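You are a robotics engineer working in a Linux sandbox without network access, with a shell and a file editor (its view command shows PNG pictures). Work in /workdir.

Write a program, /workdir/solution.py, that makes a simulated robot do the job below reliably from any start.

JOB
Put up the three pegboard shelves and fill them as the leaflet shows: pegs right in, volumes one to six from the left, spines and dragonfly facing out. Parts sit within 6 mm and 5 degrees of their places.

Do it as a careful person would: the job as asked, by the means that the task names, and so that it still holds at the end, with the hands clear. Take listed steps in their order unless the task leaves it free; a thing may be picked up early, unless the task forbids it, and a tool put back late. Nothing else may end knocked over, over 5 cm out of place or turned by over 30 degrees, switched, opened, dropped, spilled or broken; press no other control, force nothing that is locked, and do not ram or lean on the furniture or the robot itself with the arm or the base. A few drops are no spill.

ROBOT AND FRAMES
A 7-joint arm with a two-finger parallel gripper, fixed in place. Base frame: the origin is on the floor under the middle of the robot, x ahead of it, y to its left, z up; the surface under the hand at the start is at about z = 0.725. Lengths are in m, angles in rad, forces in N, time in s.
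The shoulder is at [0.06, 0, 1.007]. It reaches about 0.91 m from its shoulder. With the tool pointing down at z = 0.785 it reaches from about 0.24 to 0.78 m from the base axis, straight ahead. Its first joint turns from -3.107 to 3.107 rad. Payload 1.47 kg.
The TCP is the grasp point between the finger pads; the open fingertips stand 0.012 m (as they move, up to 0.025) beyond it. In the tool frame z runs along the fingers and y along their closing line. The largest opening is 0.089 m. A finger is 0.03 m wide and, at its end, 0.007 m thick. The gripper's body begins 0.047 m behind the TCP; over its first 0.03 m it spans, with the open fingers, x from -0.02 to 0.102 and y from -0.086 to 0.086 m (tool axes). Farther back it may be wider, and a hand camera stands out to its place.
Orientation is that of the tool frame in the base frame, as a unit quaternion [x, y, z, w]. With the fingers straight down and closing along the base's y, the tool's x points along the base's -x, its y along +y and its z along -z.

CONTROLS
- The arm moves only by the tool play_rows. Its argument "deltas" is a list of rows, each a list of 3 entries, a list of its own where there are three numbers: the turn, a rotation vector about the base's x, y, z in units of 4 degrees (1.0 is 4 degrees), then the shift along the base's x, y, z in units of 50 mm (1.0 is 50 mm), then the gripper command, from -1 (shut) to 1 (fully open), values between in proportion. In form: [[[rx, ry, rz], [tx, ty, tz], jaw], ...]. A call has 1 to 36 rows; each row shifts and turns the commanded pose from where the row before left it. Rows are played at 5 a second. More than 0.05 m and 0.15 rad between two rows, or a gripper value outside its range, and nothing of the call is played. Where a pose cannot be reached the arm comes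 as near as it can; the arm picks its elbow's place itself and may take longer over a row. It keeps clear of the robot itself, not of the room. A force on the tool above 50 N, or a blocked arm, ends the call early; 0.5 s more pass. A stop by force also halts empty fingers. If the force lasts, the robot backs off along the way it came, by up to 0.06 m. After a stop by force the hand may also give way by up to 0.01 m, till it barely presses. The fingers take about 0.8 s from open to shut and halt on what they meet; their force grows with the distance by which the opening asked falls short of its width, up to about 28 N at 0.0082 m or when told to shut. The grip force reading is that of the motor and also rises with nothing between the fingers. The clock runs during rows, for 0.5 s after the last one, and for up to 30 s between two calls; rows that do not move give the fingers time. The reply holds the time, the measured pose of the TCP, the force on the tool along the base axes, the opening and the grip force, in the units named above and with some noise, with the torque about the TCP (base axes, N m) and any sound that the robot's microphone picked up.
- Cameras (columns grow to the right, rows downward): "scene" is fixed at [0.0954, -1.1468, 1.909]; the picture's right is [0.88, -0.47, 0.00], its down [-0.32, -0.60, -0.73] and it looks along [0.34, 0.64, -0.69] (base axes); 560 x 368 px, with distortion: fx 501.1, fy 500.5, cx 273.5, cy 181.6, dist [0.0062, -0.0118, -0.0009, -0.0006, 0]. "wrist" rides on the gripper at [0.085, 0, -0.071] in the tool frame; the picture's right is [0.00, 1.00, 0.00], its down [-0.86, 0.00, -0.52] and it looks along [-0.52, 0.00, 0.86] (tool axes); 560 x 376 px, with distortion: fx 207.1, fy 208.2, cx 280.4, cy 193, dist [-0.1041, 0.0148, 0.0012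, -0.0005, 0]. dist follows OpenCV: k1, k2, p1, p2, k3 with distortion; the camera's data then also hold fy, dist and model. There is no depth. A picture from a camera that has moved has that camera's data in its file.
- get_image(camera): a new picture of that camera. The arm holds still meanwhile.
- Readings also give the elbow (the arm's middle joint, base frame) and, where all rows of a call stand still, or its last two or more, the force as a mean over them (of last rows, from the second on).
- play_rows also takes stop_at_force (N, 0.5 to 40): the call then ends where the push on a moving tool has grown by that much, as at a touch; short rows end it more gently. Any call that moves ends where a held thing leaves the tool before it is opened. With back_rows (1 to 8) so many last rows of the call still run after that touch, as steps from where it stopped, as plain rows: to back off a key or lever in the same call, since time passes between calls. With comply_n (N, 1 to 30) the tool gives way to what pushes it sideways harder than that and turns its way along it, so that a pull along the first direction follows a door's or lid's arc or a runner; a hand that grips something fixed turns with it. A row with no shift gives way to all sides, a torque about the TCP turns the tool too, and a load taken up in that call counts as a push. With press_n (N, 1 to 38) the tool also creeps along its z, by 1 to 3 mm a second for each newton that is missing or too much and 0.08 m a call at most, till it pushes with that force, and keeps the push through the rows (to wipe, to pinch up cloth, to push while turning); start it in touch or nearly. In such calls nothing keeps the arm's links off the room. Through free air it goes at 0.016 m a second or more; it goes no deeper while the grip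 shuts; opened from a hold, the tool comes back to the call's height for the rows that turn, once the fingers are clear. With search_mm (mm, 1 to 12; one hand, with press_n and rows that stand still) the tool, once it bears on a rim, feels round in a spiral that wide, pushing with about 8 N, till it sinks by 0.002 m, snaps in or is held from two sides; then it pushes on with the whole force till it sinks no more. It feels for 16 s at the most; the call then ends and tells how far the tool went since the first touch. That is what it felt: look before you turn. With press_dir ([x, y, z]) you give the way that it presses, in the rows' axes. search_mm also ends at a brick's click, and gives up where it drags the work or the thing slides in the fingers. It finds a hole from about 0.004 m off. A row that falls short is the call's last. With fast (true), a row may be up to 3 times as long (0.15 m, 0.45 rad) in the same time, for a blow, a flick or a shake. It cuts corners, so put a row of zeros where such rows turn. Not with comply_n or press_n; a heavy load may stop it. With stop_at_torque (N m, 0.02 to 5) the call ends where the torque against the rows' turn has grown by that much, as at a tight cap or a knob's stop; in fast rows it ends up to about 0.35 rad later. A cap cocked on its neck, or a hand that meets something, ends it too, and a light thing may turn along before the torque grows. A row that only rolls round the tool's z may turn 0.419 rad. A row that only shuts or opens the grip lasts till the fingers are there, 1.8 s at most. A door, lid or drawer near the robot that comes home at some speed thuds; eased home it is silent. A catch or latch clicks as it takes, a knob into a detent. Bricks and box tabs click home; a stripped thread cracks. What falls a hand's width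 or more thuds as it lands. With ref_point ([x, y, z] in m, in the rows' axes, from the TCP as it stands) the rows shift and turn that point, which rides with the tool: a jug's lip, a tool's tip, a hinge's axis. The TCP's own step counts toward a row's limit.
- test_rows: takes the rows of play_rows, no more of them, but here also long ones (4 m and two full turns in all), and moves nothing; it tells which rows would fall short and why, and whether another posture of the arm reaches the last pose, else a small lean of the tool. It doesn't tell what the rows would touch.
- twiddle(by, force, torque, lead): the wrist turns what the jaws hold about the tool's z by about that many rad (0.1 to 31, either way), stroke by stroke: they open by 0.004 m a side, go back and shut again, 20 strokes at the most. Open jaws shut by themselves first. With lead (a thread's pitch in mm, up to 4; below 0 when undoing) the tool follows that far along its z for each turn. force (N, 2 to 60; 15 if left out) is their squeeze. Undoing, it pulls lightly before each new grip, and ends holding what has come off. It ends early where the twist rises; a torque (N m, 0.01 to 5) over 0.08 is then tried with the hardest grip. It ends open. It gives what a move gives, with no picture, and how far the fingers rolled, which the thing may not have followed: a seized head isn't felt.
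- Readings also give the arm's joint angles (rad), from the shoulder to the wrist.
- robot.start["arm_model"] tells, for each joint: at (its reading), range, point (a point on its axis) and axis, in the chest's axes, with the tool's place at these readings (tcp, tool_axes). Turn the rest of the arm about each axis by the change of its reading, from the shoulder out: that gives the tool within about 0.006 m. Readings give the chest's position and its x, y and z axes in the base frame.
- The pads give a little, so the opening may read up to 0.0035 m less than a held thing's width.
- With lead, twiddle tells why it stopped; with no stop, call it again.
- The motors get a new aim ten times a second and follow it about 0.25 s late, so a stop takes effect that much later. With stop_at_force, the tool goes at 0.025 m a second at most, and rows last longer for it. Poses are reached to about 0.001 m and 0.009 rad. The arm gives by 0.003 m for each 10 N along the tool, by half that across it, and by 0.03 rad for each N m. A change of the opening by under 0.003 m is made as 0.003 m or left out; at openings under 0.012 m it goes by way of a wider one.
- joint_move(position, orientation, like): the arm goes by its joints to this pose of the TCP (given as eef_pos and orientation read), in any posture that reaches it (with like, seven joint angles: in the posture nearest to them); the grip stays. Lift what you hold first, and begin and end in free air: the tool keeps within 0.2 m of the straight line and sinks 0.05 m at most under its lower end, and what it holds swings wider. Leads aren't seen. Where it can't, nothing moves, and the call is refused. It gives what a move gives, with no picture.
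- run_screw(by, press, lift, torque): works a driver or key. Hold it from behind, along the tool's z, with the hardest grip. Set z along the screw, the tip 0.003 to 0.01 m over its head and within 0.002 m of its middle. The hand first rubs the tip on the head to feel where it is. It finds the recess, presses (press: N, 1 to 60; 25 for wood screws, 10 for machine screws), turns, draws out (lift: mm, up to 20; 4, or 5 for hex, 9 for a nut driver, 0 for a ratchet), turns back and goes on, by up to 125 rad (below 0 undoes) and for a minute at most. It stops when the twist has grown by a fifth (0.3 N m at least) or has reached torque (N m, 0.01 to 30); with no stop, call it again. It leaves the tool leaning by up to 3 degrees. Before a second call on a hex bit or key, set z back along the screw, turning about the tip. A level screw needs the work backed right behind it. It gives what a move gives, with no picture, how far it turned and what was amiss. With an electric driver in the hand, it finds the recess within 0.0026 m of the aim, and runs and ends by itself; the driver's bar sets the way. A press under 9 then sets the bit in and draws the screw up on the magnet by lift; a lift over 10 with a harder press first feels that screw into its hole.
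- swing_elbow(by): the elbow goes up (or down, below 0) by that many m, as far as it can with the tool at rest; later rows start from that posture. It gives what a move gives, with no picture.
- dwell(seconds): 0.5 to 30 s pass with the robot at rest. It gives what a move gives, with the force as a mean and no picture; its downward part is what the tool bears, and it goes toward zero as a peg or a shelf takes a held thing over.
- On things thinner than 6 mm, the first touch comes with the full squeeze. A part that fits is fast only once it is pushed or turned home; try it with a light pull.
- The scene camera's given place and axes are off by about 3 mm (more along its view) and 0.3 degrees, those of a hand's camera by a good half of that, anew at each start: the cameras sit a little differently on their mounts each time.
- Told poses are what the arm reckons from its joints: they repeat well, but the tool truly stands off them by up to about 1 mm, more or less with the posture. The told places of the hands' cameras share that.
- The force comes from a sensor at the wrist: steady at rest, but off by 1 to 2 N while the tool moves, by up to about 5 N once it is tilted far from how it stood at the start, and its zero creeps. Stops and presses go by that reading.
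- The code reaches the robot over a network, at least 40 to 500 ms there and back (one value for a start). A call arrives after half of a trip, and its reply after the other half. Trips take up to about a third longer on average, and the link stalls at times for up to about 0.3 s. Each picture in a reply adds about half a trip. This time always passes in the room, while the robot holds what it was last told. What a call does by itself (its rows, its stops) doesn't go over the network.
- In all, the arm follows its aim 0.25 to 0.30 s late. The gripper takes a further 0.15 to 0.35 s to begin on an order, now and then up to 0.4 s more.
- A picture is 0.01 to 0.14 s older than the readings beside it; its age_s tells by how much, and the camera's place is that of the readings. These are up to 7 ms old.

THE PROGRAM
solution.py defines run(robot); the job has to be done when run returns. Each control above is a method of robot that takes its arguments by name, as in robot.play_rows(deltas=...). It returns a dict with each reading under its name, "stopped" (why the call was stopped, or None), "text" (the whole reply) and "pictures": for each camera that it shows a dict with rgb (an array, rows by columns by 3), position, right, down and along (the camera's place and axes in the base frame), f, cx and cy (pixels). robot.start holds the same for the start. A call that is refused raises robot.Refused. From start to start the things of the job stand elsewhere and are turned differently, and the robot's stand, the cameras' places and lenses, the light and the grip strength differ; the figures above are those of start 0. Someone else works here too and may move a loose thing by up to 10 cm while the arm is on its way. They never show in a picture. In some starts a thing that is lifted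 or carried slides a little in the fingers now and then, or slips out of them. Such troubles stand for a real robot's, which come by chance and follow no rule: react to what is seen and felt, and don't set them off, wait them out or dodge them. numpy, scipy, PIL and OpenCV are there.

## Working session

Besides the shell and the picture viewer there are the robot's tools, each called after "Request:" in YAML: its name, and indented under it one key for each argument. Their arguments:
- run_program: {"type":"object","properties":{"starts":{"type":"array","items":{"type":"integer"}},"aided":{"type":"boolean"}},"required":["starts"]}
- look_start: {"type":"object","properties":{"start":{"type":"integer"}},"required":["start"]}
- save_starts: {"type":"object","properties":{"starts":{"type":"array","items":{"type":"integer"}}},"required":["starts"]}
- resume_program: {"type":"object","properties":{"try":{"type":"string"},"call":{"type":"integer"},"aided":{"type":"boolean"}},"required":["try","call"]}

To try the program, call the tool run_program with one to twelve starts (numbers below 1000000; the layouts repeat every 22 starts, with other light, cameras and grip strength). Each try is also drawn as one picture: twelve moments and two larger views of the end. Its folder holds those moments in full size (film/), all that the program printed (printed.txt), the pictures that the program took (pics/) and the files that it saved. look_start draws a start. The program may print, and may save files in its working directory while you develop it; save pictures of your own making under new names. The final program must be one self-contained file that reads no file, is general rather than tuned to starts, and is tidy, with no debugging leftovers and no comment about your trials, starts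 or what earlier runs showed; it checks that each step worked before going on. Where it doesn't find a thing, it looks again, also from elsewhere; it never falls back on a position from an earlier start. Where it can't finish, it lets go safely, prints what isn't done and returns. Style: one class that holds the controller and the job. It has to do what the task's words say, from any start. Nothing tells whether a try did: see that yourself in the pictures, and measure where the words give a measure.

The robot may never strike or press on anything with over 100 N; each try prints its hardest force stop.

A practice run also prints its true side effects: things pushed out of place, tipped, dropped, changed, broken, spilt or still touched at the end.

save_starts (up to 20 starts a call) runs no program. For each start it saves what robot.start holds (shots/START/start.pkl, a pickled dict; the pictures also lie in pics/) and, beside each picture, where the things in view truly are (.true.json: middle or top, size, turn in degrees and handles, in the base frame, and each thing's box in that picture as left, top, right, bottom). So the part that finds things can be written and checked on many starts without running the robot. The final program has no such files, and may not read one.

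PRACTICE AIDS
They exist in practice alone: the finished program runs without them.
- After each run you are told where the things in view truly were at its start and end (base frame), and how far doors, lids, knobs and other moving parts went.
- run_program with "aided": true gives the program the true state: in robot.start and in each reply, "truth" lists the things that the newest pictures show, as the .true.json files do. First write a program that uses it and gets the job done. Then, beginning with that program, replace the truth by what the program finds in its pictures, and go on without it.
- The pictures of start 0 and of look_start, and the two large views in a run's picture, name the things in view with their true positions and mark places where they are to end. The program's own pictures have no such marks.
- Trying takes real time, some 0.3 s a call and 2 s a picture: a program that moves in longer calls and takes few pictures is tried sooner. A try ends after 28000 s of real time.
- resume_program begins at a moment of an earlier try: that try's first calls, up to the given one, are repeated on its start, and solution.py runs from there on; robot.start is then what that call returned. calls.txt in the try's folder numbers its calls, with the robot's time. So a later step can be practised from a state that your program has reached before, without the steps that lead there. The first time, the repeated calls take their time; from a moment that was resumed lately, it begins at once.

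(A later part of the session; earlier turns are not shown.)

```bash
cd /workdir && sed -n 322,355p src/a_head.py && cat src/c_vision.py
```

```text
     for k, (y, z) in enumerate(((280, 165), (200, 165), (120, 85), (-120, 85), (-200, 245), (-280, 245)))]
    + [('long board', 'long board', (-53.5, 0, 97.5), 0), ('left board', 'short board', (-53.5, 240, 177.5), 0),
       ('right board', 'short board', (-53.5, -240, 257.5), 0), ('left bookend', 'bookend', (-53, 90, 145.5), 0)]
    + [(f'volume {k + 1}', 'book', (-53, 58 - 23.2 * k, 170.5), 0) for k in range(6)]
    + [('right bookend', 'bookend', (-53, -90, 145.5), 180), ('plant', 'plant', (-53.5, -240, 305.5), 0),
       ('frame', 'frame', (-38, 270, 229.5), 0), ('vase', 'vase', (-58.4, 200, 233), 0)])

HOLE_ROWS = 85 + 80 * np.arange(3)
HOLE_COLUMNS = 80 * np.arange(8) - 280
PEGBOARD_EDGES = np.vstack([outline(np.c_[np.zeros(12), circle(10.2, 12) + (y, z)], -EX)
                            for y in HOLE_COLUMNS for z in HOLE_ROWS])

# The fixed surroundings in the pegboard's frame: the pegboard, its two feet, the wall to its left
# with the window sill, the wall behind it, and the leaflet's easel.
FURNITURE = np.concatenate([
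    boxes_mm((0, 40, -320, 320, 0, 331), (-206, 0, 94, 136, 0, 8), (-206, 0, -136, -94, 0, 8),
             (-1500, 400, 494, 700, 0, 1200), (-1500, -375, 412, 500, 135, 195), (130, 400, -1200, 500, 0, 1200)),
    posed(shift(-0.125, 0, 0) @ turn(EY * 37 * DEG), boxes_mm((0, 120, -820, -315, 0, 330)))])
# The room that parts may take up before they have been seen.
CLUTTER = boxes_mm((-620, 100, -600, 490, 0, 135))
# What holds a peg or a board as it is handed out, in the part's frame.
HOLDERS = {'peg': boxes_mm((-47, -33, -27, 27, -21, -4), (33, 47, -27, 27, -21, -4)),
           'short board': boxes_mm((24, 58.5, -17, 17, -21, 21)), 'long board': boxes_mm((24, 58.5, -80, 80, -21, 21))}
# Flat areas that have not the table's colour: the mat, and the floor beyond the table's front edge.
NOT_TABLE = boxes_mm((-620, 130, -1200, -508, 0, 3), (-1500, -612, -1200, 500, -2, 1))

# The robot's own foot and shoulder, and its links as (joint that carries it, joint at its origin,
# joint axes that are its y and z, extent).
OWN_BASE = boxes_mm((-200, 190, -170, 170, 0, 745), (-30, 150, -90, 90, 745, 930))
ARM_LINKS = [(3, 3, 3, 4, (-60, 60, -100, 100, -60, 60)), (4, 4, 5, 4, (-52, 52, -52, 52, -330, -130)),
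             (4, 4, 5, 4, (-48, 48, -92, 92, -130, 48)), (5, 4, 5, 6, (-122, 45, -48, 48, -70, 45))]
HAND_MARGINS = np.array([1.5, 1.5, 2] * 2 + [4] * 8) * MM
CAMERA = np.array([0.085, 0, -0.071])

    # ---------------------------------------------------------------- pictures

    def view_from(self, picture):
        """A wrist picture with what the edge search needs."""
        told = np.eye(4)
        told[:3] = np.array([picture[key] for key in ('right', 'down', 'along', 'position')]).T
        told[:3, :3] = Rotation.from_matrix(told[:3, :3]).as_matrix()
        level = cv2.GaussianBlur(np.log(picture['rgb'].astype(np.float32) + 12), (0, 0), 0.7)
        view = Record(told=told, T=told @ self.mount, level=level, dist=np.array(picture['dist'], float),
                      focal=np.array([picture['f'], picture['fy']]), centre=np.array([picture['cx'], picture['cy']]),
                      slopes=[cv2.Scharr(level, cv2.CV_32F, dx, 1 - dx, scale=1 / 32) for dx in (1, 0)],
                      colour=cv2.blur(picture['rgb'].astype(np.float32), (3, 3)), tool=self.T)
        view.free = self.free_of_hand(view)
        return view

    def free_of_hand(self, view):
        """The pixels in which the gripper itself does not show."""
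        key = round(self.width / 0.002)
        if key not in self.masks:
            height, width = view.level.shape[:2]
            pixels = np.stack(np.meshgrid(np.arange(0, width, 2.0), np.arange(0, height, 2.0)), -1)
            flat = cv2.undistortPoints((pixels.reshape(-1, 1, 2) - view.centre) / view.focal, np.eye(3), view.dist)
            far = carried(view.T, np.c_[flat[:, 0], np.ones(len(flat))])
            mask = ~hidden(view.T[:3, 3], far, posed(view.tool, hand_boxes(self.width)[:10]))
            mask = cv2.resize(mask.reshape(pixels.shape[:2]).astype(np.uint8), (width, height))
            self.masks[key] = cv2.erode(mask, np.ones((7, 7)), borderValue=0) > 0
        return self.masks[key]

    @staticmethod
    def project(view, points):
        local = (points - view.T[:3, 3]) @ view.T[:3, :3]
        x, y = np.moveaxis(local[..., :2] / np.maximum(local[..., 2:], 1e-4), -1, 0)
        k1, k2, p1, p2, k3 = view.dist
        r2 = np.minimum(x * x + y * y, 4.5)
        gain = 1 + r2 * (k1 + r2 * (k2 + r2 * k3))
        return np.stack([x * gain + 2 * p1 * x * y + p2 * (r2 + 2 * x * x),
                         y * gain + 2 * p2 * x * y + p1 * (r2 + 2 * y * y)], -1) * view.focal + view.centre

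    @staticmethod
    def in_picture(view, pixels):
        height, width = view.free.shape
        return view.free[np.clip(pixels[..., 1], 0, height - 1).astype(int),
                         np.clip(pixels[..., 0], 0, width - 1).astype(int)]

    def seen(self, view, points, screens):
        ok = self.in_picture(view, self.project(view, points))
        if ok.any() and len(screens):
            ok[ok] = ~hidden(view.T[:3, 3], points[ok], screens)
        return ok

    def colour_of(self, points, normal, views, screens):
        """Log colours of surface points, freed of the camera's cast, from all views that show them."""
        found = [np.zeros((0, 3))]
        for view in views:
            ok = self.seen(view, points, screens)
            if normal is not None:
                ok &= unit(view.T[:3, 3] - points) @ normal > 0.2
            u, v = self.project(view, points[ok]).round().astype(int).T
            found.append(np.log(view.colour[v, u] + 5) - self.cast)
        return np.vstack(found)

    # ------------------------------------------------------------- edge models

    def edge_peaks(self, edges, T, view, screens, reach):
        """Looks across each visible edge sample and lists the strongest steps in colour near it."""
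        points = carried(T, edges[:, :3])
        along, n1, n2 = (edges[:, k:k + 3] @ T[:3, :3].T for k in (3, 6, 9))
        sight = unit(view.T[:3, 3] - points)
        f1, f2, smooth = (n1 * sight).sum(1), (n2 * sight).sum(1), edges[:, 12] > 0
        ok = np.where(smooth, f1 * f2 < 0, np.maximum(f1, f2) > 0.08)
        along = np.where(smooth[:, None], unit(np.cross(n1 + n2, sight)), along)
        ok[ok] = self.seen(view, points[ok], screens)
        if not ok.any():
            return None
        points, along, across = points[ok], along[ok], unit(np.cross(along, sight))[ok]
        pixels = self.project(view, points)
        run = self.project(view, points + along * MM) - pixels
        weight = np.minimum(np.linalg.norm(run, axis=1) / 0.6, 1)
        run = unit(run)
        normal = run[:, ::-1] * (1, -1)
        scale = ((self.project(view, points + across * MM) - pixels) * normal).sum(1) / MM
        count = int(min(np.abs(scale).max() * reach + 3, 45) / 0.5)
        steps = np.arange(-count, count + 1) * 0.5
        taps = (pixels[:, None, None] + steps[:, None] * normal[:, None, None]
                + np.array([-2, 0, 2])[:, None, None] * run[:, None, None]).astype(np.float32)
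        gx, gy = (cv2.remap(slope, taps.reshape(len(points), -1, 2), None, cv2.INTER_CUBIC)
                  .reshape(len(points), 3, -1, 3).mean(1) for slope in view.slopes)
        strong, astray = (np.linalg.norm(gx * d[:, :1, None] + gy * d[:, 1:, None], axis=2) for d in (normal, run))
        left, middle, right = strong[:, :-2], strong[:, 1:-1], strong[:, 2:]
        value = np.maximum(middle - astray[:, 1:-1] - 0.006, 0) * (middle > left) * (middle >= right)
        value *= self.in_picture(view, taps[:, 1, 1:-1])
        place = steps[1:-1] + 0.25 * (left - right) / np.minimum(left + right - 2 * middle, -1e-9)
        best = np.argsort(-value, axis=1)[:, :8]
        value = np.take_along_axis(value, best, 1)
        padding = ((0, 0), (0, 8 - best.shape[1]))
        return Record(points=points, pull=across * scale[:, None], weight=weight,
                      place=np.pad(np.take_along_axis(place, best, 1), padding),
                      value=np.pad(value / (value + 0.03), padding))

    @staticmethod
    def pixel_rates(peaks, origin):
        """How far each sample moves across its edge for a twist about the origin."""
        return np.c_[peaks.pull, np.cross(peaks.points - origin, peaks.pull)]

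    @staticmethod
    def settle(rates, place, value, weight, step, blurs, prior=0.05):
        """Draws the samples to their nearest peaks; gives the step and how firmly it is held."""
        for blur in blurs:
            miss = place - (rates @ step)[:, None]
            pull = value * np.exp(-0.5 * (miss / blur) ** 2)
            total = pull.sum(1)
            trust = weight * total / (total + 0.3)
            firm = rates.T @ (rates * trust[:, None]) + prior * np.eye(len(step))
            step = step + np.linalg.solve(
                firm, rates.T @ (trust * (pull * miss).sum(1) / (total + 1e-9)) - prior * step)
        return step, firm

    def fit(self, edges, T, views, screens, moves, scales=(1.0, 0.25)):
        """Fits an edge model. The rows of moves are the twists that span the search."""
        size = np.linalg.norm(edges[:, :3], axis=1).max()
        result = Record(T=T, score=0.0, count=0.0, spread=np.full(len(moves), np.inf))
        for scale in scales:
            span = moves * scale
            reach = np.linalg.norm(span[:, :3].sum(0)) + np.linalg.norm(span[:, 3:].sum(0)) * size * 0.7
            sets = [peaks for peaks in (self.edge_peaks(edges, result.T, view, screens, max(reach, 0.003))
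                                        for view in views) if peaks]
            if not sets:
                return Record(T=T, score=0.0, count=0.0, spread=result.spread)
            rates = np.vstack([self.pixel_rates(peaks, result.T[:3, 3]) for peaks in sets]) @ span.T
            place, value, weight = (np.concatenate([getattr(peaks, key) for peaks in sets])
                                    for key in ('place', 'value', 'weight'))
            side = {1: 41, 2: 25, 3: 13, 4: 7}.get(len(moves), 3)
            trials = np.array(list(itertools.product(np.linspace(-1, 1, side), repeat=len(moves))), np.float32)
            blur = np.maximum(np.linalg.norm(rates, axis=1) / (side - 1), 0.7)
            some = slice(None, None, len(rates) // 400 + 1)
            bins = np.arange(-48, 48.1, 0.5, dtype=np.float32)
            table = (value[some, :, None] * np.exp(
                -0.5 * ((bins - place[some, :, None]) / blur[some, None, None]) ** 2)).max(1) * weight[some, None]
            index = np.clip(rates[some].astype(np.float32) @ trials.T * 2 + 96.5, 0, 192).astype(np.int32)
            step = trials[np.take_along_axis(table, index, 1).sum(0).argmax()]
            step, firm = self.settle(rates, place, value, weight, step, [blur[:, None]] * 2 + [0.8] * 4)
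            miss = place - (rates @ step)[:, None]
            score = (value * np.exp(-0.5 * (miss / 0.8) ** 2)).max(1) @ weight / (weight.sum() + 10)
            result = Record(T=twisted(result.T, step @ span), score=score, count=weight.sum(),
                            spread=np.sqrt(np.diag(np.linalg.inv(firm))) * scale)
        return result

    @staticmethod
    def flat_moves(reach, angle):
        """The twists of a thing that stands on a level surface."""
        return np.diag([reach, reach, 0, 0, 0, angle])[[0, 1, 5] if angle else [0, 1]]

    # ---------------------------------------------------------------- pegboard

    def find_pegboard(self, view):
        """A first guess of the pegboard's pose from the pattern of its dark holes, or None."""
        grey = view.level.mean(2)
        spots = cv2.GaussianBlur(grey, (0, 0), 7) - cv2.GaussianBlur(grey, (0, 0), 2)
        spots = np.clip(spots, -0.05, 0.15) * view.free
        holes = grid_mm([0], HOLE_COLUMNS, HOLE_ROWS)
        places = grid_mm(np.arange(700, 930, 4), np.arange(-300, 300, 4), [TABLE / MM])
        best, found = 0.06, None
        for yaw in np.arange(-10, 10.1, 1.0) * DEG:
            pixels = self.project(view, places[:, None] + carried(turn(EZ * yaw), holes)).astype(np.float32)
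            score = cv2.remap(spots, pixels, None, cv2.INTER_LINEAR).mean(1)
            if score.max() > best:
                best, found = score.max(), shift(places[score.argmax()]) @ turn(EZ * yaw)
        return found

    def calibrate(self, T, views):
        """Fits the pegboard's pose and the camera's seat on the hand together to the holes."""
        T = self.fit(PEGBOARD_EDGES, T, views, [], self.flat_moves(0.006, 1.5 * DEG)).T
        own = np.diag([0.01, 0.01, 0.002, 0, 0, 0.03])[[0, 1, 2, 5]]
        seat = np.diag([0.0015] * 3 + [0.003] * 3)
        start, step = T, np.zeros(10)
        for blurs in ([2.0, 1.5, 1.2], [1.2, 1.0], [0.8] * 3):
            rates, sets = [], []
            for view in views:
                peaks = self.edge_peaks(PEGBOARD_EDGES, T, view, [], 0.005)
                if peaks:
                    axes = np.kron(np.eye(2), view.T[:3, :3])
                    rates.append(np.c_[self.pixel_rates(peaks, T[:3, 3]) @ own.T,
                                       -self.pixel_rates(peaks, view.T[:3, 3]) @ axes @ seat])
                    sets.append(peaks)
            rates = np.vstack(rates)
            place, value, weight = (np.concatenate([getattr(peaks, key) for peaks in sets])
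                                    for key in ('place', 'value', 'weight'))
            step, _ = self.settle(rates, place + (rates @ step)[:, None], value, weight, step, blurs, prior=6.0)
            T = twisted(start, step[:4] @ own)
            self.mount = twisted(np.eye(4), step[4:] @ seat)
            for view in views:
                view.T = view.told @ self.mount
        between = carried(T, grid_mm([0], HOLE_COLUMNS[1:] - 40, HOLE_ROWS[1:] + 30))
        grey = np.median(self.colour_of(between, -T[:3, 0], views, []), axis=0)
        self.cast = self.cast + grey - grey.mean()
        return T
```

```bash
cd /workdir && cat src/d_search.py src/e_survey.py
```

```text
    # -------------------------------------------------------- looking for parts

    def plane_views(self, views, area, z, screens, from_z):
        """Each view's picture laid on a level plane, with a weight that is zero where screens show."""
        (x0, y0), (x1, y1) = area
        xs, ys = np.arange(x0, x1, CELL), np.arange(y0, y1, CELL)
        plane = np.stack(np.broadcast_arrays(xs, ys[:, None], z), -1).astype(np.float32)
        outlines = [corners(box) for box in screens]
        for view in views:
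            eye = view.T[:3, 3]
            if eye[2] < z + 0.05:
                continue
            pixels = self.project(view, plane).astype(np.float32)
            free = self.in_picture(view, pixels).astype(np.uint8)
            for points in outlines:
                if points[:, 2].max() > from_z and points[:, 2].min() < eye[2] - 0.03:
                    drop = eye[2] - np.clip(points[:, 2:], from_z, eye[2] - 0.03)
                    shadow = (eye[:2] + (points[:, :2] - eye[:2]) * (eye[2] - z) / drop - (x0, y0)) / CELL
                    cv2.fillConvexPoly(free, cv2.convexHull(shadow.round().astype(np.int32)), 0)
            steep = (eye[2] - z) ** 2 / ((plane - eye) ** 2).sum(2)
            weight = cv2.erode(free, np.ones((3, 3))) * np.clip(steep * 2 - 0.4, 0, 1)
            yield cv2.remap(view.level, pixels, None, cv2.INTER_LINEAR), weight.astype(np.float32)

    @staticmethod
    def summits(score, apart, count):
        """The cells of the highest local maxima."""
        top = (score >= cv2.dilate(score, np.ones((apart, apart)))) & (score > 0.01)
        cells = np.argwhere(top)
        return cells[np.argsort(-score[top])[:count]]

    def rectangle_spots(self, views, area, z, size, screens, count):
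        """Places (x, y, yaw of the long side) at which the views agree on a level rectangle."""
        second = fourth = 0j
        total = 0.7
        for level, weight in self.plane_views(views, area, z, screens, z + 0.004):
            gx, gy = (cv2.Scharr(level, cv2.CV_32F, dx, 1 - dx, scale=1 / 32) for dx in (1, 0))
            double = (gx * gx - gy * gy).sum(2) + 2j * (gx * gy).sum(2)
            strength = np.sqrt(np.abs(double))
            double /= strength ** 2 + 1e-9
            weight_here = weight * strength / (strength + 0.04)
            second, fourth = second + weight_here * double, fourth + weight_here * double ** 2
            total = total + weight
        if np.isscalar(total):
            return []
        pad = int(np.hypot(*size) / CELL / 2) + 2
        second, fourth = (np.pad(sums / total, pad).astype(np.complex64) for sums in (second, fourth))
        rows, columns = total.shape
        yaws = np.arange(0, np.pi, min(5 * DEG, 0.009 / size[0]))
        best, best_yaw = np.zeros(total.shape, np.float32), np.zeros(total.shape)
        for yaw in yaws:
            long = np.array([np.cos(yaw), np.sin(yaw)])
            short = np.array([-long[1], long[0]])
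            common, signed = 0.6 * (fourth * np.exp(-4j * yaw)).real, (second * np.exp(-2j * yaw)).real
            score = 0
            for response, along, out, taps, share in ((common - signed, long * size[0], short * size[1], 10, 0.3),
                                                      (common + signed, short * size[1], long * size[0], 3, 0.2)):
                response = cv2.GaussianBlur(response.astype(np.float32), (0, 0), 0.8)
                for side in (-0.5, 0.5):
                    cells = (((np.arange(taps)[:, None] + 0.5) / taps - 0.5) * along + side * out) / CELL + pad
                    mean = sum(response[j:j + rows, i:i + columns] for i, j in cells.round().astype(int)) / taps
                    score = score + share * np.sqrt(np.maximum(mean, 0))
            best_yaw[score > best] = yaw
            best = np.maximum(best, score)
        return [(area[0][0] + i * CELL, area[0][1] + j * CELL, best_yaw[j, i])
                for j, i in self.summits(best, 11, count)]

    def blob_spots(self, views, area, screens, count):
        """Places at which all views show something darker than the surface round it, or of another tint."""
        found, total = 0.0, 0.3
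        for level, weight in self.plane_views(views, area, TABLE + 0.035, screens, 0.0):
            shown = (weight > 0).astype(np.float32)
            odd = level - cv2.blur(level * shown[..., None], (61, 61)) / (cv2.blur(shown, (61, 61))[..., None] + 1e-6)
            tint = np.linalg.norm(odd[..., ::2] - odd[..., 1:2], axis=2)
            found = found + weight * np.clip(tint / 0.15 + np.maximum(-odd.mean(2), 0) / 0.5 - 0.3, 0, 1)
            total = total + weight
        if np.isscalar(total):
            return []
        score = cv2.GaussianBlur(((found / total) ** 2).astype(np.float32), (0, 0), 5)
        return [(area[0][0] + i * CELL, area[0][1] + j * CELL, 0.0) for j, i in self.summits(score, 15, count)]

    def looks_of(self, kind, T, views, screens):
        """The colour of each of a kind's marked patches; not a number where one is out of sight."""
        looks = {}
        for name, (points, normal) in KINDS[kind].patches.items():
            found = self.colour_of(carried(T, points), None if normal is None else T[:3, :3] @ normal, views, screens)
            looks[name] = np.median(found, axis=0) if len(found) > 2 else np.full(3, np.nan)
        return looks

    def likeness(self, kind, looks):
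        """How well the colours suit the kind, from 0 to 1."""
        def above(value, limit):
            return 0.8 if np.isnan(value) else float(np.clip(1 + (value - limit) / 0.15, 0, 1))

        red, green, blue = looks['body']
        if kind == 'book':
            return above(0.25 - (red - blue), 0) * above(0.15 - abs(red - green), 0)
        if kind == 'vase':
            return above(blue - red, 0.12) * above(0.25 - (blue - green), 0) * above(0.45 - (green - red), 0)
        if kind == 'plant':
            return above(looks['leaves'][1] - looks['leaves'][2], 0.15) * above(red - blue, 0.2) * above(
                looks['leaves'][1] - looks['leaves'][0], -0.05)
        if kind == 'bookend':
            return above(0.3 - abs(red - blue), 0) * above(0.1 - abs(green - (red + blue) / 2), 0)
        if kind == 'frame':
            return above(red - blue, -0.05) * above(0.22 - (red - green), 0)
        return above(red - blue, 0.15)

    def candidates(self, kind, spots, views, screens):
        """Fits a kind at each of the spots; the best come first."""
        shape, found = KINDS[kind], []
        for x, y, yaw in spots:
            middle = np.array([x, y, TABLE + shape.height])
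            near = sorted((view for view in views if self.in_picture(view, self.project(view, middle))),
                          key=lambda view: np.linalg.norm(view.T[:3, 3] - middle))[:7]
            rests = [shift(x, y, TABLE + shape.height) @ turn(EZ * (yaw + more)) @ shape.rest for more in shape.yaws]
            if self.likeness(kind, self.looks_of(kind, rests[0], near, screens)) < 0.05:
                continue
            fit = max((self.fit(shape.edges, T, near, screens, self.flat_moves(*shape.slack)) for T in rests),
                      key=lambda fit: fit.score)
            fit.kind, fit.views = kind, near
            fit.merit = fit.score * self.likeness(kind, self.looks_of(kind, fit.T, near, screens))
            found.append(fit)
        return sorted(found, key=lambda fit: -fit.merit)

    def search(self, kind, views, area, screens, count):
        """Candidates for a kind standing somewhere in the area."""
        shape = KINDS[kind]
        if shape.top is None:
            spots = self.blob_spots(views, area, screens, count)
        else:
            spots = self.rectangle_spots(views, area, TABLE + shape.top[0], shape.top[1:], screens, count)
        return self.candidates(kind, spots, views, screens)
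    # ------------------------------------------------------------------ survey

    def look_from(self, eye, tilt, yaw=0.0, roll=0.0):
        """Takes a picture with the camera at a place; None if the arm cannot get there."""
        T = slant(tilt * DEG, yaw * DEG) @ turn(EZ * roll * DEG)
        T[:3, 3] = eye - T[:3, :3] @ CAMERA
        if self.judge(posed(T, self.airborne()), self.world(), 0.015)[0]:
            return None
        try:
            self.go_to_start([T])
        except RuntimeError:
            return None
        return self.look()

    def locate_pegboard(self):
        """Finds the pegboard, which also places the furniture round it."""
        for y in (0.0, -0.12, 0.1):
            view = self.look_from(np.array([0.5, y, 1.2]), 60)
            guess = view and self.find_pegboard(view)
            if guess is not None:
                break
        else:
            raise RuntimeError('the pegboard was not found')
        bare = self.fixed
        self.fixed = np.concatenate([bare, posed(guess, np.concatenate([FURNITURE, CLUTTER]))])
        views = [view] + [self.look_from(carried(guess, np.array(eye) * MM), *angles) for eye, angles in (
            ((-230, 120, 370), (50, 10, -80)), ((-170, 0, 300), (85, 0, 0)), ((-230, -120, 370), (50, -10, 80)))]
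        return bare, guess, [view for view in views if view]

    def survey(self):
        """Finds the pegboard and all parts from a sweep over the table."""
        bare, guess, views = self.locate_pegboard()
        sweep = [(x, y) for k, y in enumerate((-380, -170, 40, 210, 350)) for x in (-450, -290, -110)[::(-1) ** k]]
        views += filter(None, [self.look_from(carried(guess, np.array([x, y, 385]) * MM), 22 + (x > -200) * 6)
                               for x, y in sweep])
        self.board = self.calibrate(guess, views)
        self.board[2, 3] = TABLE
        self.fixed = np.concatenate([bare, posed(self.board, FURNITURE)])
        self.log('pegboard', self.board[:3, 3].round(4), heading(self.board), twist_between(np.eye(4), self.mount).round(4), self.cast)  #D
        self.things = [self.new_thing(*step) for step in LEAFLET]
        self.find_all(views)

    def new_thing(self, name, kind, place, yaw):
        """A part not yet found. The pegs have play in their holes, so all that they carry sags a little."""
        goal = shift(np.array(place) * MM)
        if kind != 'peg':
            goal = moved(goal, z=goal[0, 3] * SAG - 0.0007) @ turn(-EY * SAG)
        return Record(name=name, kind=kind, shape=KINDS[kind], T=None, placed=False, movable=False,
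                      goal=self.board @ goal @ turn(EZ * yaw * DEG))

    def screens(self, *left_out):
        """Everything that hides or confuses a part on the table."""
        return np.concatenate([self.world(*left_out).boxes[1:], posed(self.board, NOT_TABLE)])

    def table_area(self):
        return (self.board[0, 3] - 0.6, self.board[1, 3] - 0.56), (self.board[0, 3] + 0.11, self.board[1, 3] + 0.49)

    def best_fits(self, kind, count, views, area, screens, spots=12):
        """Up to count good candidates that stand in nothing else."""
        found, solid = [], screens[screens[:, 3, :3].min(1) > 0.0045]
        for fit in self.search(kind, views, area, screens, spots):
            box = posed(fit.T, KINDS[kind].box)
            if len(found) < count and fit.merit > 0.34 and box_gaps(box, solid).min() > -0.012:
                found.append(fit)
                solid = np.concatenate([solid, box])
        return found

    def find_all(self, views):
        for kind in ('book', 'long board', 'short board', 'peg', 'vase', 'plant', 'bookend', 'frame'):
            things = [thing for thing in self.things if thing.kind == kind]
            fits = self.best_fits(kind, len(things), views, self.table_area(), self.screens())
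            if kind == 'book':
                things = self.tell_volumes(things, fits)
            elif kind == 'bookend':
                fits.sort(key=lambda fit: -fit.T[0, 0])
            else:
                fits.sort(key=lambda fit: -fit.T[1, 3])
            for thing, fit in zip(things, fits):
                thing.T, thing.movable = fit.T, kind not in ('peg', 'long board', 'short board')
                self.log('found', thing.name, fit.T[:3, 3].round(4), round(heading(fit.T) / DEG, 1), round(fit.merit, 2))  #D
        for thing in self.things:
            if thing.T is not None and not thing.movable:
                self.fixed = np.concatenate([self.fixed, posed(thing.T, HOLDERS[thing.kind])])

    def tell_volumes(self, books, fits):
        """The volumes that the fits show, told apart by their covers; also turns each fit spine to the front."""
        costs = np.zeros((len(fits), len(books)))
        for row, fit in zip(costs, fits):
            others = np.concatenate([self.screens()] + [posed(other.T, KINDS['book'].box)
                                                        for other in fits if other is not fit])
            if fit.T[0, 0] < 0:
                fit.T = fit.T @ turn(EZ * np.pi)
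            looks = self.looks_of('book', fit.T, fit.views, others)
            if looks['spine'].mean() > looks['pages'].mean() + 0.5 and np.std(looks['pages'] - looks['body']) > 0.12:
                fit.T = fit.T @ turn(EZ * np.pi)
            sides = [looks[side] for side in ('left', 'right') if not np.isnan(looks[side][0])] or [looks['spine']]
            miss = np.nan_to_num(np.mean(sides, axis=0) - looks['body']) - (COVERS - np.log([235, 230, 215]))
            row[:] = np.std(miss, axis=1) + 0.1 * np.abs(miss.mean(1) + 0.3)
            self.log('cover', fit.T[:2, 3].round(3), (np.mean(sides, axis=0) - looks['body']).round(2), row.round(2))  #D
        return [books[k] for k in linear_sum_assignment(costs)[1]]
```

```bash
cd /workdir && cat src/f_plan.py
```

```text
    # ---------------------------------------------------------------- planning

    def on_board(self, T, x=0.0, y=0.0, z=0.0):
        """The pose shifted along the pegboard's axes."""
        return moved(T, self.board[:3, :3] @ (x, y, z))

    def stretch(self, T):
        """How far the wrist is from the shoulder."""
        return np.linalg.norm(carried(T, -WRIST * EZ) - self.points[1])

    def lift_path(self, thing, T, at, slanted=False):
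        """The tool's way down to a thing at T, which also serves to lift it: high, near and at the grasp."""
        back = -at[:3, 2]
        foot = shift(*T[:2, 3], corners(posed(T, thing.shape.box)[0])[:, 2].min())
        high = moved(raised(moved(foot, z=0.06), TABLE + 0.165), unit(back * (1, 1, 0)) * 0.12 * slanted)
        axis = np.cross(unit(T[:3, 3] - self.points[1]), EZ)
        for lean in np.arange(0, 37, 6) * DEG:
            over = high @ turn(axis * lean) @ inverse(foot) @ at
            if self.stretch(over) < EASY_REACH:
                break
        return [over, moved(at, unit(back + 0.3 * EZ if slanted else EZ) * 0.05), at]

    @staticmethod
    def squared(T, pick):
        """Where a thing at T will stand once the fingers have shut on it."""
        pad = shift(carried(T @ pick.flip @ pick.hold.T, 0.009 * EZ))
        return pad @ turn(EZ * pick.twist) @ inverse(pad) @ T @ pick.flip

    def pick_path(self, thing, pick):
        T = self.squared(thing.T, pick)
        return self.lift_path(thing, T, T @ pick.hold.T, pick.slanted)

    def picks(self, thing, final):
        """The ways to take a thing that are within reach, not yet checked for room."""
        count, found = SYMMETRY.get(thing.kind, 1), []
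        for hold, k, twist in itertools.product(GRASPS[thing.kind], range(count), TWISTS.get(thing.kind, [0])):
            pick = Record(hold=hold, flip=turn(EZ * 2 * np.pi * k / count), twist=twist * DEG, arm=None, blockers=set(),
                          cost=hold.cost + (abs(twist) / 8 + 1) * bool(twist), path=None)
            at = self.squared(thing.T, pick) @ hold.T
            if (hold.final or not final) and at[2, 2] < 0.05 and self.stretch(at) < FULL_REACH:
                found.append(pick)
        return found

    def load_clash(self, thing, path, hold, world):
        return self.judge(posed(self.swept(path[:2]), posed(inverse(hold.T), thing.shape.box)), world, -0.002)[0]

    def rate_pick(self, thing, pick, world):
        """Gives a pick the path and the opening that meet the least."""
        rated = []
        for pick.slanted, room in itertools.product((False, True), (0.016, 0.009)):
            path = self.pick_path(thing, pick)
            opening = min(pick.hold.width + room + 0.05 * abs(pick.twist), OPENING)
            touched, near = self.hand_clash(path, opening, world)
            touched |= self.load_clash(thing, path, pick.hold, world)
            rated.append((0.5 * near + 0.5 * pick.slanted + (room < 0.01), touched, pick.slanted, opening, path))
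            if not touched or (room < 0.01 and path[-1][2, 2] < -0.95):
                break
        extra, pick.blockers, pick.slanted, pick.opening, pick.path = min(
            rated, key=lambda entry: self.price(*entry[:2]))
        pick.cost += extra

    def place_path(self, thing, T, grip):
        """The tool's way in to leave a thing at T, and its way out."""
        at = T @ inverse(grip)
        if corners(posed(T, thing.shape.box)[0])[:, 2].min() < TABLE + 0.03:
            path = self.lift_path(thing, T, at)
            return path, path[1::-1]
        if thing.kind == 'peg':
            return ([raised(self.on_board(at, x=-0.14), CRUISE), self.on_board(at, x=-0.056), at],
                    [self.on_board(at, x=-0.09, z=0.06)])
        if thing.kind.endswith('board'):
            return ([self.on_board(at, x=-0.13, z=max(0.03, 0.98 - at[2, 3])), self.on_board(at, x=-0.02, z=0.025), at],
                    [self.on_board(at, x=-0.06)])
        side = -0.007 if thing.kind == 'book' or thing.name == 'right bookend' else 0.0
        return ([self.on_board(at, -0.12, side, 0.06), self.on_board(at, 0, side, 0.025), at],
                [self.on_board(at, x=-0.1, z=0.07)])

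    @staticmethod
    def release_width(thing, hold):
        return min(hold.width + (0.022 if thing.kind.endswith('board') else 0.013), OPENING)

    def rate_place(self, thing, T, hold, cost=0.0):
        """The way to leave a thing at T, with what stands in it."""
        world = self.world(thing)
        way_in, way_out = self.place_path(thing, T, inverse(hold.T))
        touched, near = self.hand_clash(way_in + way_out, self.release_width(thing, hold), world)
        touched |= self.load_clash(thing, way_in, hold, world)
        return Record(T=T, path=way_in + way_out, blockers=touched, cost=cost + 0.5 * near, arm=None, strict=False)

    def rate_arm(self, option, world):
        """Adds what the arm makes of an option's path."""
        touched, option.arm, option.q = (self.postures(option.path, world) or [({None}, 0.0, None)])[0]
        option.blockers = option.blockers | touched
        option.cost += option.arm

    @staticmethod
    def price(cost, blockers):
        return np.inf if None in blockers else cost + 10 * len(blockers)

    def cheapest(self, thing, picks, place_for, limit=np.inf):
        """The best pick, with the place that goes with its hold. Each is checked only as far as is needed."""
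        world, places, best, settled = self.world(thing), {}, None, 0

        def bound(pick):
            place = places.get(id(pick.hold))
            if place is None:
                return self.price(pick.cost + 1 + (pick.arm is None), pick.blockers)
            if place.strict and place.blockers:
                return np.inf
            return self.price(pick.cost + place.cost + (pick.arm is None) + (place.arm is None),
                              pick.blockers | place.blockers)

        picks = list(picks)
        while picks and settled < 4:
            pick = min(picks, key=bound)
            place = places.get(id(pick.hold))
            if bound(pick) >= limit:
                break
            if pick.path is None:
                self.rate_pick(thing, pick, world)
            elif place is None:
                places[id(pick.hold)] = place_for(pick.hold)
            elif pick.arm is None:
                self.rate_arm(pick, world)
            elif place.arm is None:
                self.rate_arm(place, world)
            else:
                limit, settled = bound(pick), settled + 1
                best = Record(pick=pick, place=place, cost=limit, blockers=pick.blockers | place.blockers)
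        return best

    def final_place(self, thing, hold):
        """Leaving the thing in its place, or standing proud of it where the fingers have no room there."""
        place = self.rate_place(thing, thing.goal, hold)
        if None in place.blockers and thing.kind in PROUD:
            return self.rate_place(thing, self.on_board(thing.goal, x=-PROUD[thing.kind]), hold, 2.0)
        return place

    def plan_final(self, thing):
        return self.cheapest(thing, self.picks(thing, True), lambda hold: self.final_place(thing, hold))

    def room_for(self, *options):
        """The boxes that the hand and the arm sweep on the options' paths."""
        swept = []
        for option in options:
            swept += [posed(self.swept(option.path, 0.04), hand_boxes(0.05)),
                      self.arm_boxes(self.follow(option.q[None], option.path)[0][0, ::2])]
        return np.concatenate([boxes.reshape(-1, 4, 4) for boxes in swept])

    def free_spots(self, thing, keep_free):
        """Poses on the table, away from the work and from other things, with the thing's front to the robot."""
        others, shape, found = self.world(thing).boxes[1:], thing.shape, []
        stance = turn(EZ * (heading(thing.goal) - heading(self.board))) @ shape.rest
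        height = (np.abs(shape.rest[2, :3]) * shape.half).sum()
        yaws = (0, 30, -30, 60, -60, 90) if thing.kind.endswith('board') else (0,)
        for x, y, yaw in itertools.product(np.arange(-560, -170, 30), np.arange(-800, 380, 30), yaws):
            spot = carried(self.board, np.array([x, y, 0]) * MM)
            away = spot[:2] - self.points[0, :2]
            if not 0.27 < np.linalg.norm(away) < 0.8:
                continue
            T = shift(*spot[:2], TABLE + height) @ turn(EZ * (np.arctan2(away[1], away[0]) + yaw * DEG)) @ stance
            box = posed(moved(T, z=0.001), shape.box)
            room = box_gaps(box, others, 0.07).min()
            if (room > 0.035 and corners(box[0])[:, 0].min() > self.board[0, 3] - 0.595
                    and all(box_gaps(box, boxes).min() > 0.015 for boxes in keep_free)):
                found.append((60 * (0.07 - room) + 8 * abs(np.linalg.norm(away) - 0.62) + 3 * (y > -400)
                              + abs(yaw) / 90, T))
        return sorted(found, key=lambda entry: entry[0])

    def plan_aside(self, thing, for_regrip, keep_free):
        """A plan to take a thing to a free spot; for a regrip, to one from which it can go to its place."""
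        def place_for(hold):
            place = self.rate_place(thing, T, hold, cost)
            place.strict = True
            return place

        picks, here, best, tried = self.picks(thing, False), thing.T, None, []
        for cost, T in self.free_spots(thing, keep_free):
            if len(tried) > (5 if best else 45):
                break
            if any(np.linalg.norm(twist_between(T, other) * (1, 1, 1, 0.05, 0.05, 0.05)) < 0.05 for other in tried):
                continue
            tried.append(T)
            plan = self.cheapest(thing, picks, place_for, best.cost - 0.5 if best else np.inf)
            if plan and for_regrip:
                thing.T = T
                onward = self.plan_final(thing)
                thing.T = here
                plan = plan if onward and not onward.pick.blockers else None
            best = plan or best
        return best

    def plan_push(self, thing, point):
        """A path that brings the shut fingertips to a point from the front; the first that is clear, or the least blocked."""
        world, options = self.world(thing), []
        proud = max(0.0, (thing.goal[:3, 3] - thing.T[:3, 3]) @ self.board[:3, 0])
        for tilt, roll in itertools.product((58, 48, 68), (90, -90)) if thing.kind != 'peg' else ((55, 0), (47, 0), (65, 0)):
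            at = slant(tilt * DEG, heading(self.board)) @ turn(EZ * roll * DEG)
            tips = corners(boxes_mm((-15.5, 15.5, -7.5, 7.5, 25, 25))[0]) @ at[:3, :3].T
            at[:3, 3] = point - tips[np.argsort(tips[:, 2])[4:]].mean(0)
            path = [self.on_board(at, x=-proud - 0.06, z=0.1), self.on_board(at, x=-proud - 0.012), at]
            touched, near = self.hand_clash(path[:2] + [self.on_board(at, x=-0.007)], 0.0, world)
            option = Record(path=path, blockers=touched, cost=0.3 * near + abs(tilt - 57) / 20)
            if None not in touched:
                self.rate_arm(option, world)
            options.append(option)
        return min(options, key=lambda option: self.price(option.cost, option.blockers))
```

```bash
cd /workdir && cat src/g_handle.py src/y_dev.py src/z_tail.py
```

```text
    # ---------------------------------------------------------------- handling

    def named(self, name):
        return next(thing for thing in self.things if thing.name == name)

    def depth(self, A, B):
        """How far pose B lies beyond pose A toward the pegboard."""
        return (B[:3, 3] - A[:3, 3]) @ self.board[:3, 0]

    def check_load(self):
        """Raises if what was held has left the fingers."""
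        thing = self.held
        if thing and self.width < self.held_width - 0.006:
            thing.T, thing.last, self.held = None, self.T @ thing.grip, None
            self.look()  #D
            raise RuntimeError(f'the {thing.name} slipped out of the fingers')

    def carry(self, *path, **options):
        if not self.move(*path, **options):
            self.check_load()
            raise RuntimeError(f'a move was stopped: {self.stopped}')
        self.check_load()

    def refit(self, thing, views, reach=0.008, angle=5 * DEG):
        """Fits a standing thing anew near where it is thought to be."""
        moves = self.flat_moves(reach, 0 if thing.kind in ('vase', 'plant') else angle)
        fit = self.fit(thing.shape.edges, thing.T, views, self.world(thing).boxes[1:], moves)
        self.log('refit', thing.name, (twist_between(thing.T, fit.T) * ([1000] * 3 + [57.3] * 3)).round(1), round(fit.score, 2), round(fit.count), fit.spread.round(2), self.truly(fit.T))  #D
        return fit

    def pick_up(self, thing, pick):
        """Takes a thing, with a look at it from each of the two poses before the grasp."""
        self.go_to_start(pick.path)
        self.set_jaws(pick.opening)
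        views = []
        for stage in (1, 2):
            views.append(self.look())
            fit = self.refit(thing, views)
            if fit.score < 0.25:
                thing.T, thing.last = None, thing.T
                raise RuntimeError(f'the {thing.name} is not where it was')
            thing.T = fit.T
            over, near, at = self.pick_path(thing, pick)
            self.arrive(near)
        if not (self.move(at, step=0.006, stop_at_force=8) and self.arrive(at)):
            self.move(near, over)
            raise RuntimeError(f'the fingers met something at the {thing.name}')
        self.set_jaws(0)
        self.play([self.row()] * 2)
        if abs(self.width - pick.hold.width + 0.001) > 0.005:
            self.set_jaws(pick.opening)
            self.move(near, over)
            raise RuntimeError(f'the {thing.name} was not gripped')
        thing.grip, thing.hold = inverse(pick.hold.T), pick.hold
        thing.grip[[0, 2], 3] = (inverse(self.T) @ at @ thing.grip)[[0, 2], 3]
        self.held, self.held_width, thing.placed = thing, self.width, False
        self.see_grip()  #D
        self.carry(near, step=0.01)
        self.carry(over)
        self.see_grip()  #D

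    def see_grip(self):
        """Looks how the held thing sits between the fingers now."""
        thing = self.held
        self.look()
        self.log('grip', thing.name, self.truly(self.T @ thing.grip), thing.grip[:3].round(5).tolist())  #D

    def lower(self, at):
        """Lowers the load until it stands."""
        self.arrive(moved(at, z=0.006), step=0.015)
        self.check_load()
        self.move(moved(self.T, z=-0.011), step=0.001, stop_at_force=5)
        self.check_load()

    def let_go(self, way_out):
        thing = self.held
        thing.T, self.held = self.T @ thing.grip, None
        self.set_jaws(self.release_width(thing, thing.hold))
        self.carry(*way_out, step=0.02)

    def seat_peg(self, at):
        """Feeds the held peg into its hole, feeling round the hole's place where it meets the rim."""
        for y, z in PECKS:
            self.arrive(self.on_board(at, -0.041, y, z - 0.001))
            self.move(self.on_board(self.T, x=0.015), step=0.002, stop_at_force=6)
            self.check_load()
            self.log('peck', y, z, 36 + 1000 * self.depth(at, self.T))  #D
            if self.depth(at, self.T) > -0.030:
                self.move(self.on_board(self.T, x=self.depth(self.T, at) + 0.002), step=0.003, stop_at_force=14)
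                self.log('peg depth', 36 + 1000 * self.depth(at, self.T))  #D
                return
            self.move(self.on_board(self.T, x=-0.005))
        raise RuntimeError('the peg did not find its hole')

    def lay_board(self, at):
        """Lays the held board on its pegs and slides it back to the pegboard."""
        self.lower(self.on_board(at, x=-0.004))
        self.move(self.on_board(self.T, x=0.008), step=0.001, stop_at_force=7)

    def put_down(self, thing, T):
        way_in, way_out = self.place_path(thing, T, thing.grip)
        self.go_to_start(way_in + way_out)
        self.carry(way_in[1])
        self.see_grip()
        way_in, way_out = self.place_path(thing, T, thing.grip)
        if thing.kind == 'peg':
            self.seat_peg(way_in[2])
        elif thing.kind.endswith('board') and T is thing.goal:
            self.lay_board(way_in[2])
        else:
            self.lower(way_in[2])
        self.log('released off', (twist_between(T, self.T @ thing.grip) * ([1000] * 3 + [57.3] * 3)).round(1))  #D
        self.let_go(way_out)
        miss = twist_between(T, thing.T)
        thing.T, thing.movable = twisted(T, miss * (1, 1, 0, 0, 0, 1)), True

    def push_in(self, thing):
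        """Pushes a thing toward the pegboard, low at its front, until it is in its place."""
        half = thing.shape.half
        point = self.on_board(thing.goal, x=-half[0])[:3, 3]
        if thing.kind != 'peg':
            point += self.board[:3, :3] @ (0.035 * (half[2] - 0.02), -0.003 if thing.kind == 'book' else -0.001, 0.02 - half[2])
        for _ in range(4):
            push = self.plan_push(thing, point)
            if None in push.blockers:
                raise RuntimeError(f'the {thing.name} cannot be pushed in')
            if not push.blockers:
                break
            self.clear_way([push])
        high, near, at = push.path
        self.set_jaws(0)
        self.go_to_start(push.path)
        self.arrive(near)
        self.move(self.on_board(at, x=0.004 * (thing.kind == 'peg')), step=0.003, stop_at_force=15)
        self.log('pushed', (twist_between(at, self.T) * ([1000] * 3 + [57.3] * 3)).round(1))  #D
        thing.T = self.on_board(thing.T, x=self.depth(thing.T, thing.goal))
        self.carry(self.on_board(at, x=-0.035), self.on_board(at, x=-0.1, z=0.13))

    # --------------------------------------------------------------------- job

    def clear_way(self, options, waiting=(), keep_free=()):
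        """Sets aside whatever stands in the options' paths."""
        keep_free = (*keep_free, self.room_for(*options))
        for name in sorted(set().union(*(option.blockers for option in options))):
            self.set_aside(self.named(name), waiting=waiting, keep_free=keep_free)

    def set_aside(self, thing, for_regrip=False, waiting=(), keep_free=()):
        """Moves a thing to a free spot, and first whatever is in the way of that."""
        self.checkpoint('aside ' + thing.name)  #D
        for _ in range(4):
            plan = self.plan_aside(thing, for_regrip, keep_free)
            if plan is None or plan.blockers & set(waiting):
                break
            self.log('aside', thing.name, plan.blockers, round(plan.cost, 1), plan.place.T[:2, 3].round(3), round(plan.pick.twist / DEG), plan.pick.slanted)  #D
            if not plan.blockers:
                self.pick_up(thing, plan.pick)
                self.put_down(thing, plan.place.T)
                return
            self.clear_way([plan.pick, plan.place], (*waiting, thing.name), keep_free)
        raise RuntimeError(f'the {thing.name} cannot be set aside')

    def can_regrip(self, thing):
        plan = self.plan_aside(thing, True, ())
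        return plan is not None and not plan.blockers

    def bring(self, thing):
        """Takes a thing to its place."""
        self.checkpoint(thing.name)  #D
        for _ in range(6):
            plan = self.plan_final(thing)
            self.log('plan', thing.name, plan and (plan.blockers, round(float(plan.cost), 1), round(plan.pick.twist / DEG), plan.pick.slanted))  #D
            if plan is None:
                self.set_aside(thing, for_regrip=True)
            elif not plan.blockers:
                break
            elif len(plan.blockers - plan.place.blockers) > 1 and thing.movable and self.can_regrip(thing):
                self.set_aside(thing, for_regrip=True)
            else:
                self.clear_way([plan.pick, plan.place])
        else:
            raise RuntimeError(f'the way for the {thing.name} cannot be cleared')
        self.pick_up(thing, plan.pick)
        self.put_down(thing, plan.place.T)
        thing.movable = False
        fit = self.refit(thing, [self.look()])
        if thing.kind == 'peg' or plan.place.T is not thing.goal:
            self.push_in(thing)
            fit = self.refit(thing, [self.look()])
        self.log('DONE', thing.name, (twist_between(thing.goal, fit.T) * ([1000] * 3 + [57.3] * 3)).round(1), self.truly(thing.goal))  #D
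        thing.placed = True

    def clear_shelf_room(self):
        """Moves away what stands where the shelves will be, or so near that it could not be reached later."""
        shelves = np.concatenate([posed(thing.goal, thing.shape.box) for thing in self.things
                                  if thing.kind.endswith('board')])
        shelves[:, 3, 2] = 0.3
        for thing in self.things:
            if thing.movable and box_gaps(posed(thing.T, thing.shape.box), shelves).min() < 0.04:
                self.set_aside(thing)

    def free_long_board(self):
        """Stands the long board aside if the pegs would shut it off."""
        board, bare = self.named('long board'), self.fixed
        self.fixed = np.concatenate([bare] + [posed(peg.goal, peg.shape.box) for peg in self.things if peg.kind == 'peg'])
        plan = self.plan_final(board)
        self.fixed = bare
        if plan is None or plan.cost - 10 * len(plan.blockers) > 6:
            self.set_aside(board, for_regrip=True, keep_free=[self.room_for(plan.pick, plan.place) for plan in (
                self.plan_final(peg) for peg in self.things if peg.kind == 'peg' and not peg.placed) if plan])

    def work(self):
        if not self.things:  #D
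            self.survey()
        self.clear_shelf_room()
        for thing in self.things:
            if thing.name == 'peg 5' and not thing.placed:
                self.free_long_board()
            if not thing.placed:
                self.bring(thing)
    def log(self, *words):  #D
        with open('log.txt', 'a') as file:  #D
            r = self.reply  #D
            if words[0] in ('play', 'swing'):  #D
                print('   ', r['time_s'], *words, r['eef_pos'], r['joint angles'], 'F', r['wrist_force'], 'w', r['gripper_width'], r['gripper_force'], r['stopped'] or '', file=file)  #D
            else:  #D
                print(r['time_s'], *words, file=file)  #D
#D
    def checkpoint(self, label):  #D
        import pickle  #D
        state = {k: v for k, v in self.__dict__.items() if k not in ('robot', 'masks', 'reply', 'last_view')}  #D
        with open('states.pkl', 'ab') as file:  #D
            pickle.dump((self.reply['time_s'], label, state), file)  #D
        self.log('CHECKPOINT', label)  #D
#D
    def truly(self, T):  #D
        things = getattr(self, 'truth', None)  #D
        if not things:  #D
            return ''  #D
        t = min(things, key=lambda t: np.linalg.norm(np.array(t['centre']) - T[:3, 3]))  #D
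        return 'truth %s %s yaw %s tilt %s' % (t['name'][:5], ((np.array(t['centre']) - T[:3, 3]) * 1000).round(1), round((t['yaw'] - heading(T) / DEG + 45) % 90 - 45), t.get('tilt'))  #D


def run(robot):
    np.set_printoptions(suppress=True, linewidth=200)  #D
    ShelfJob(robot).work()
```

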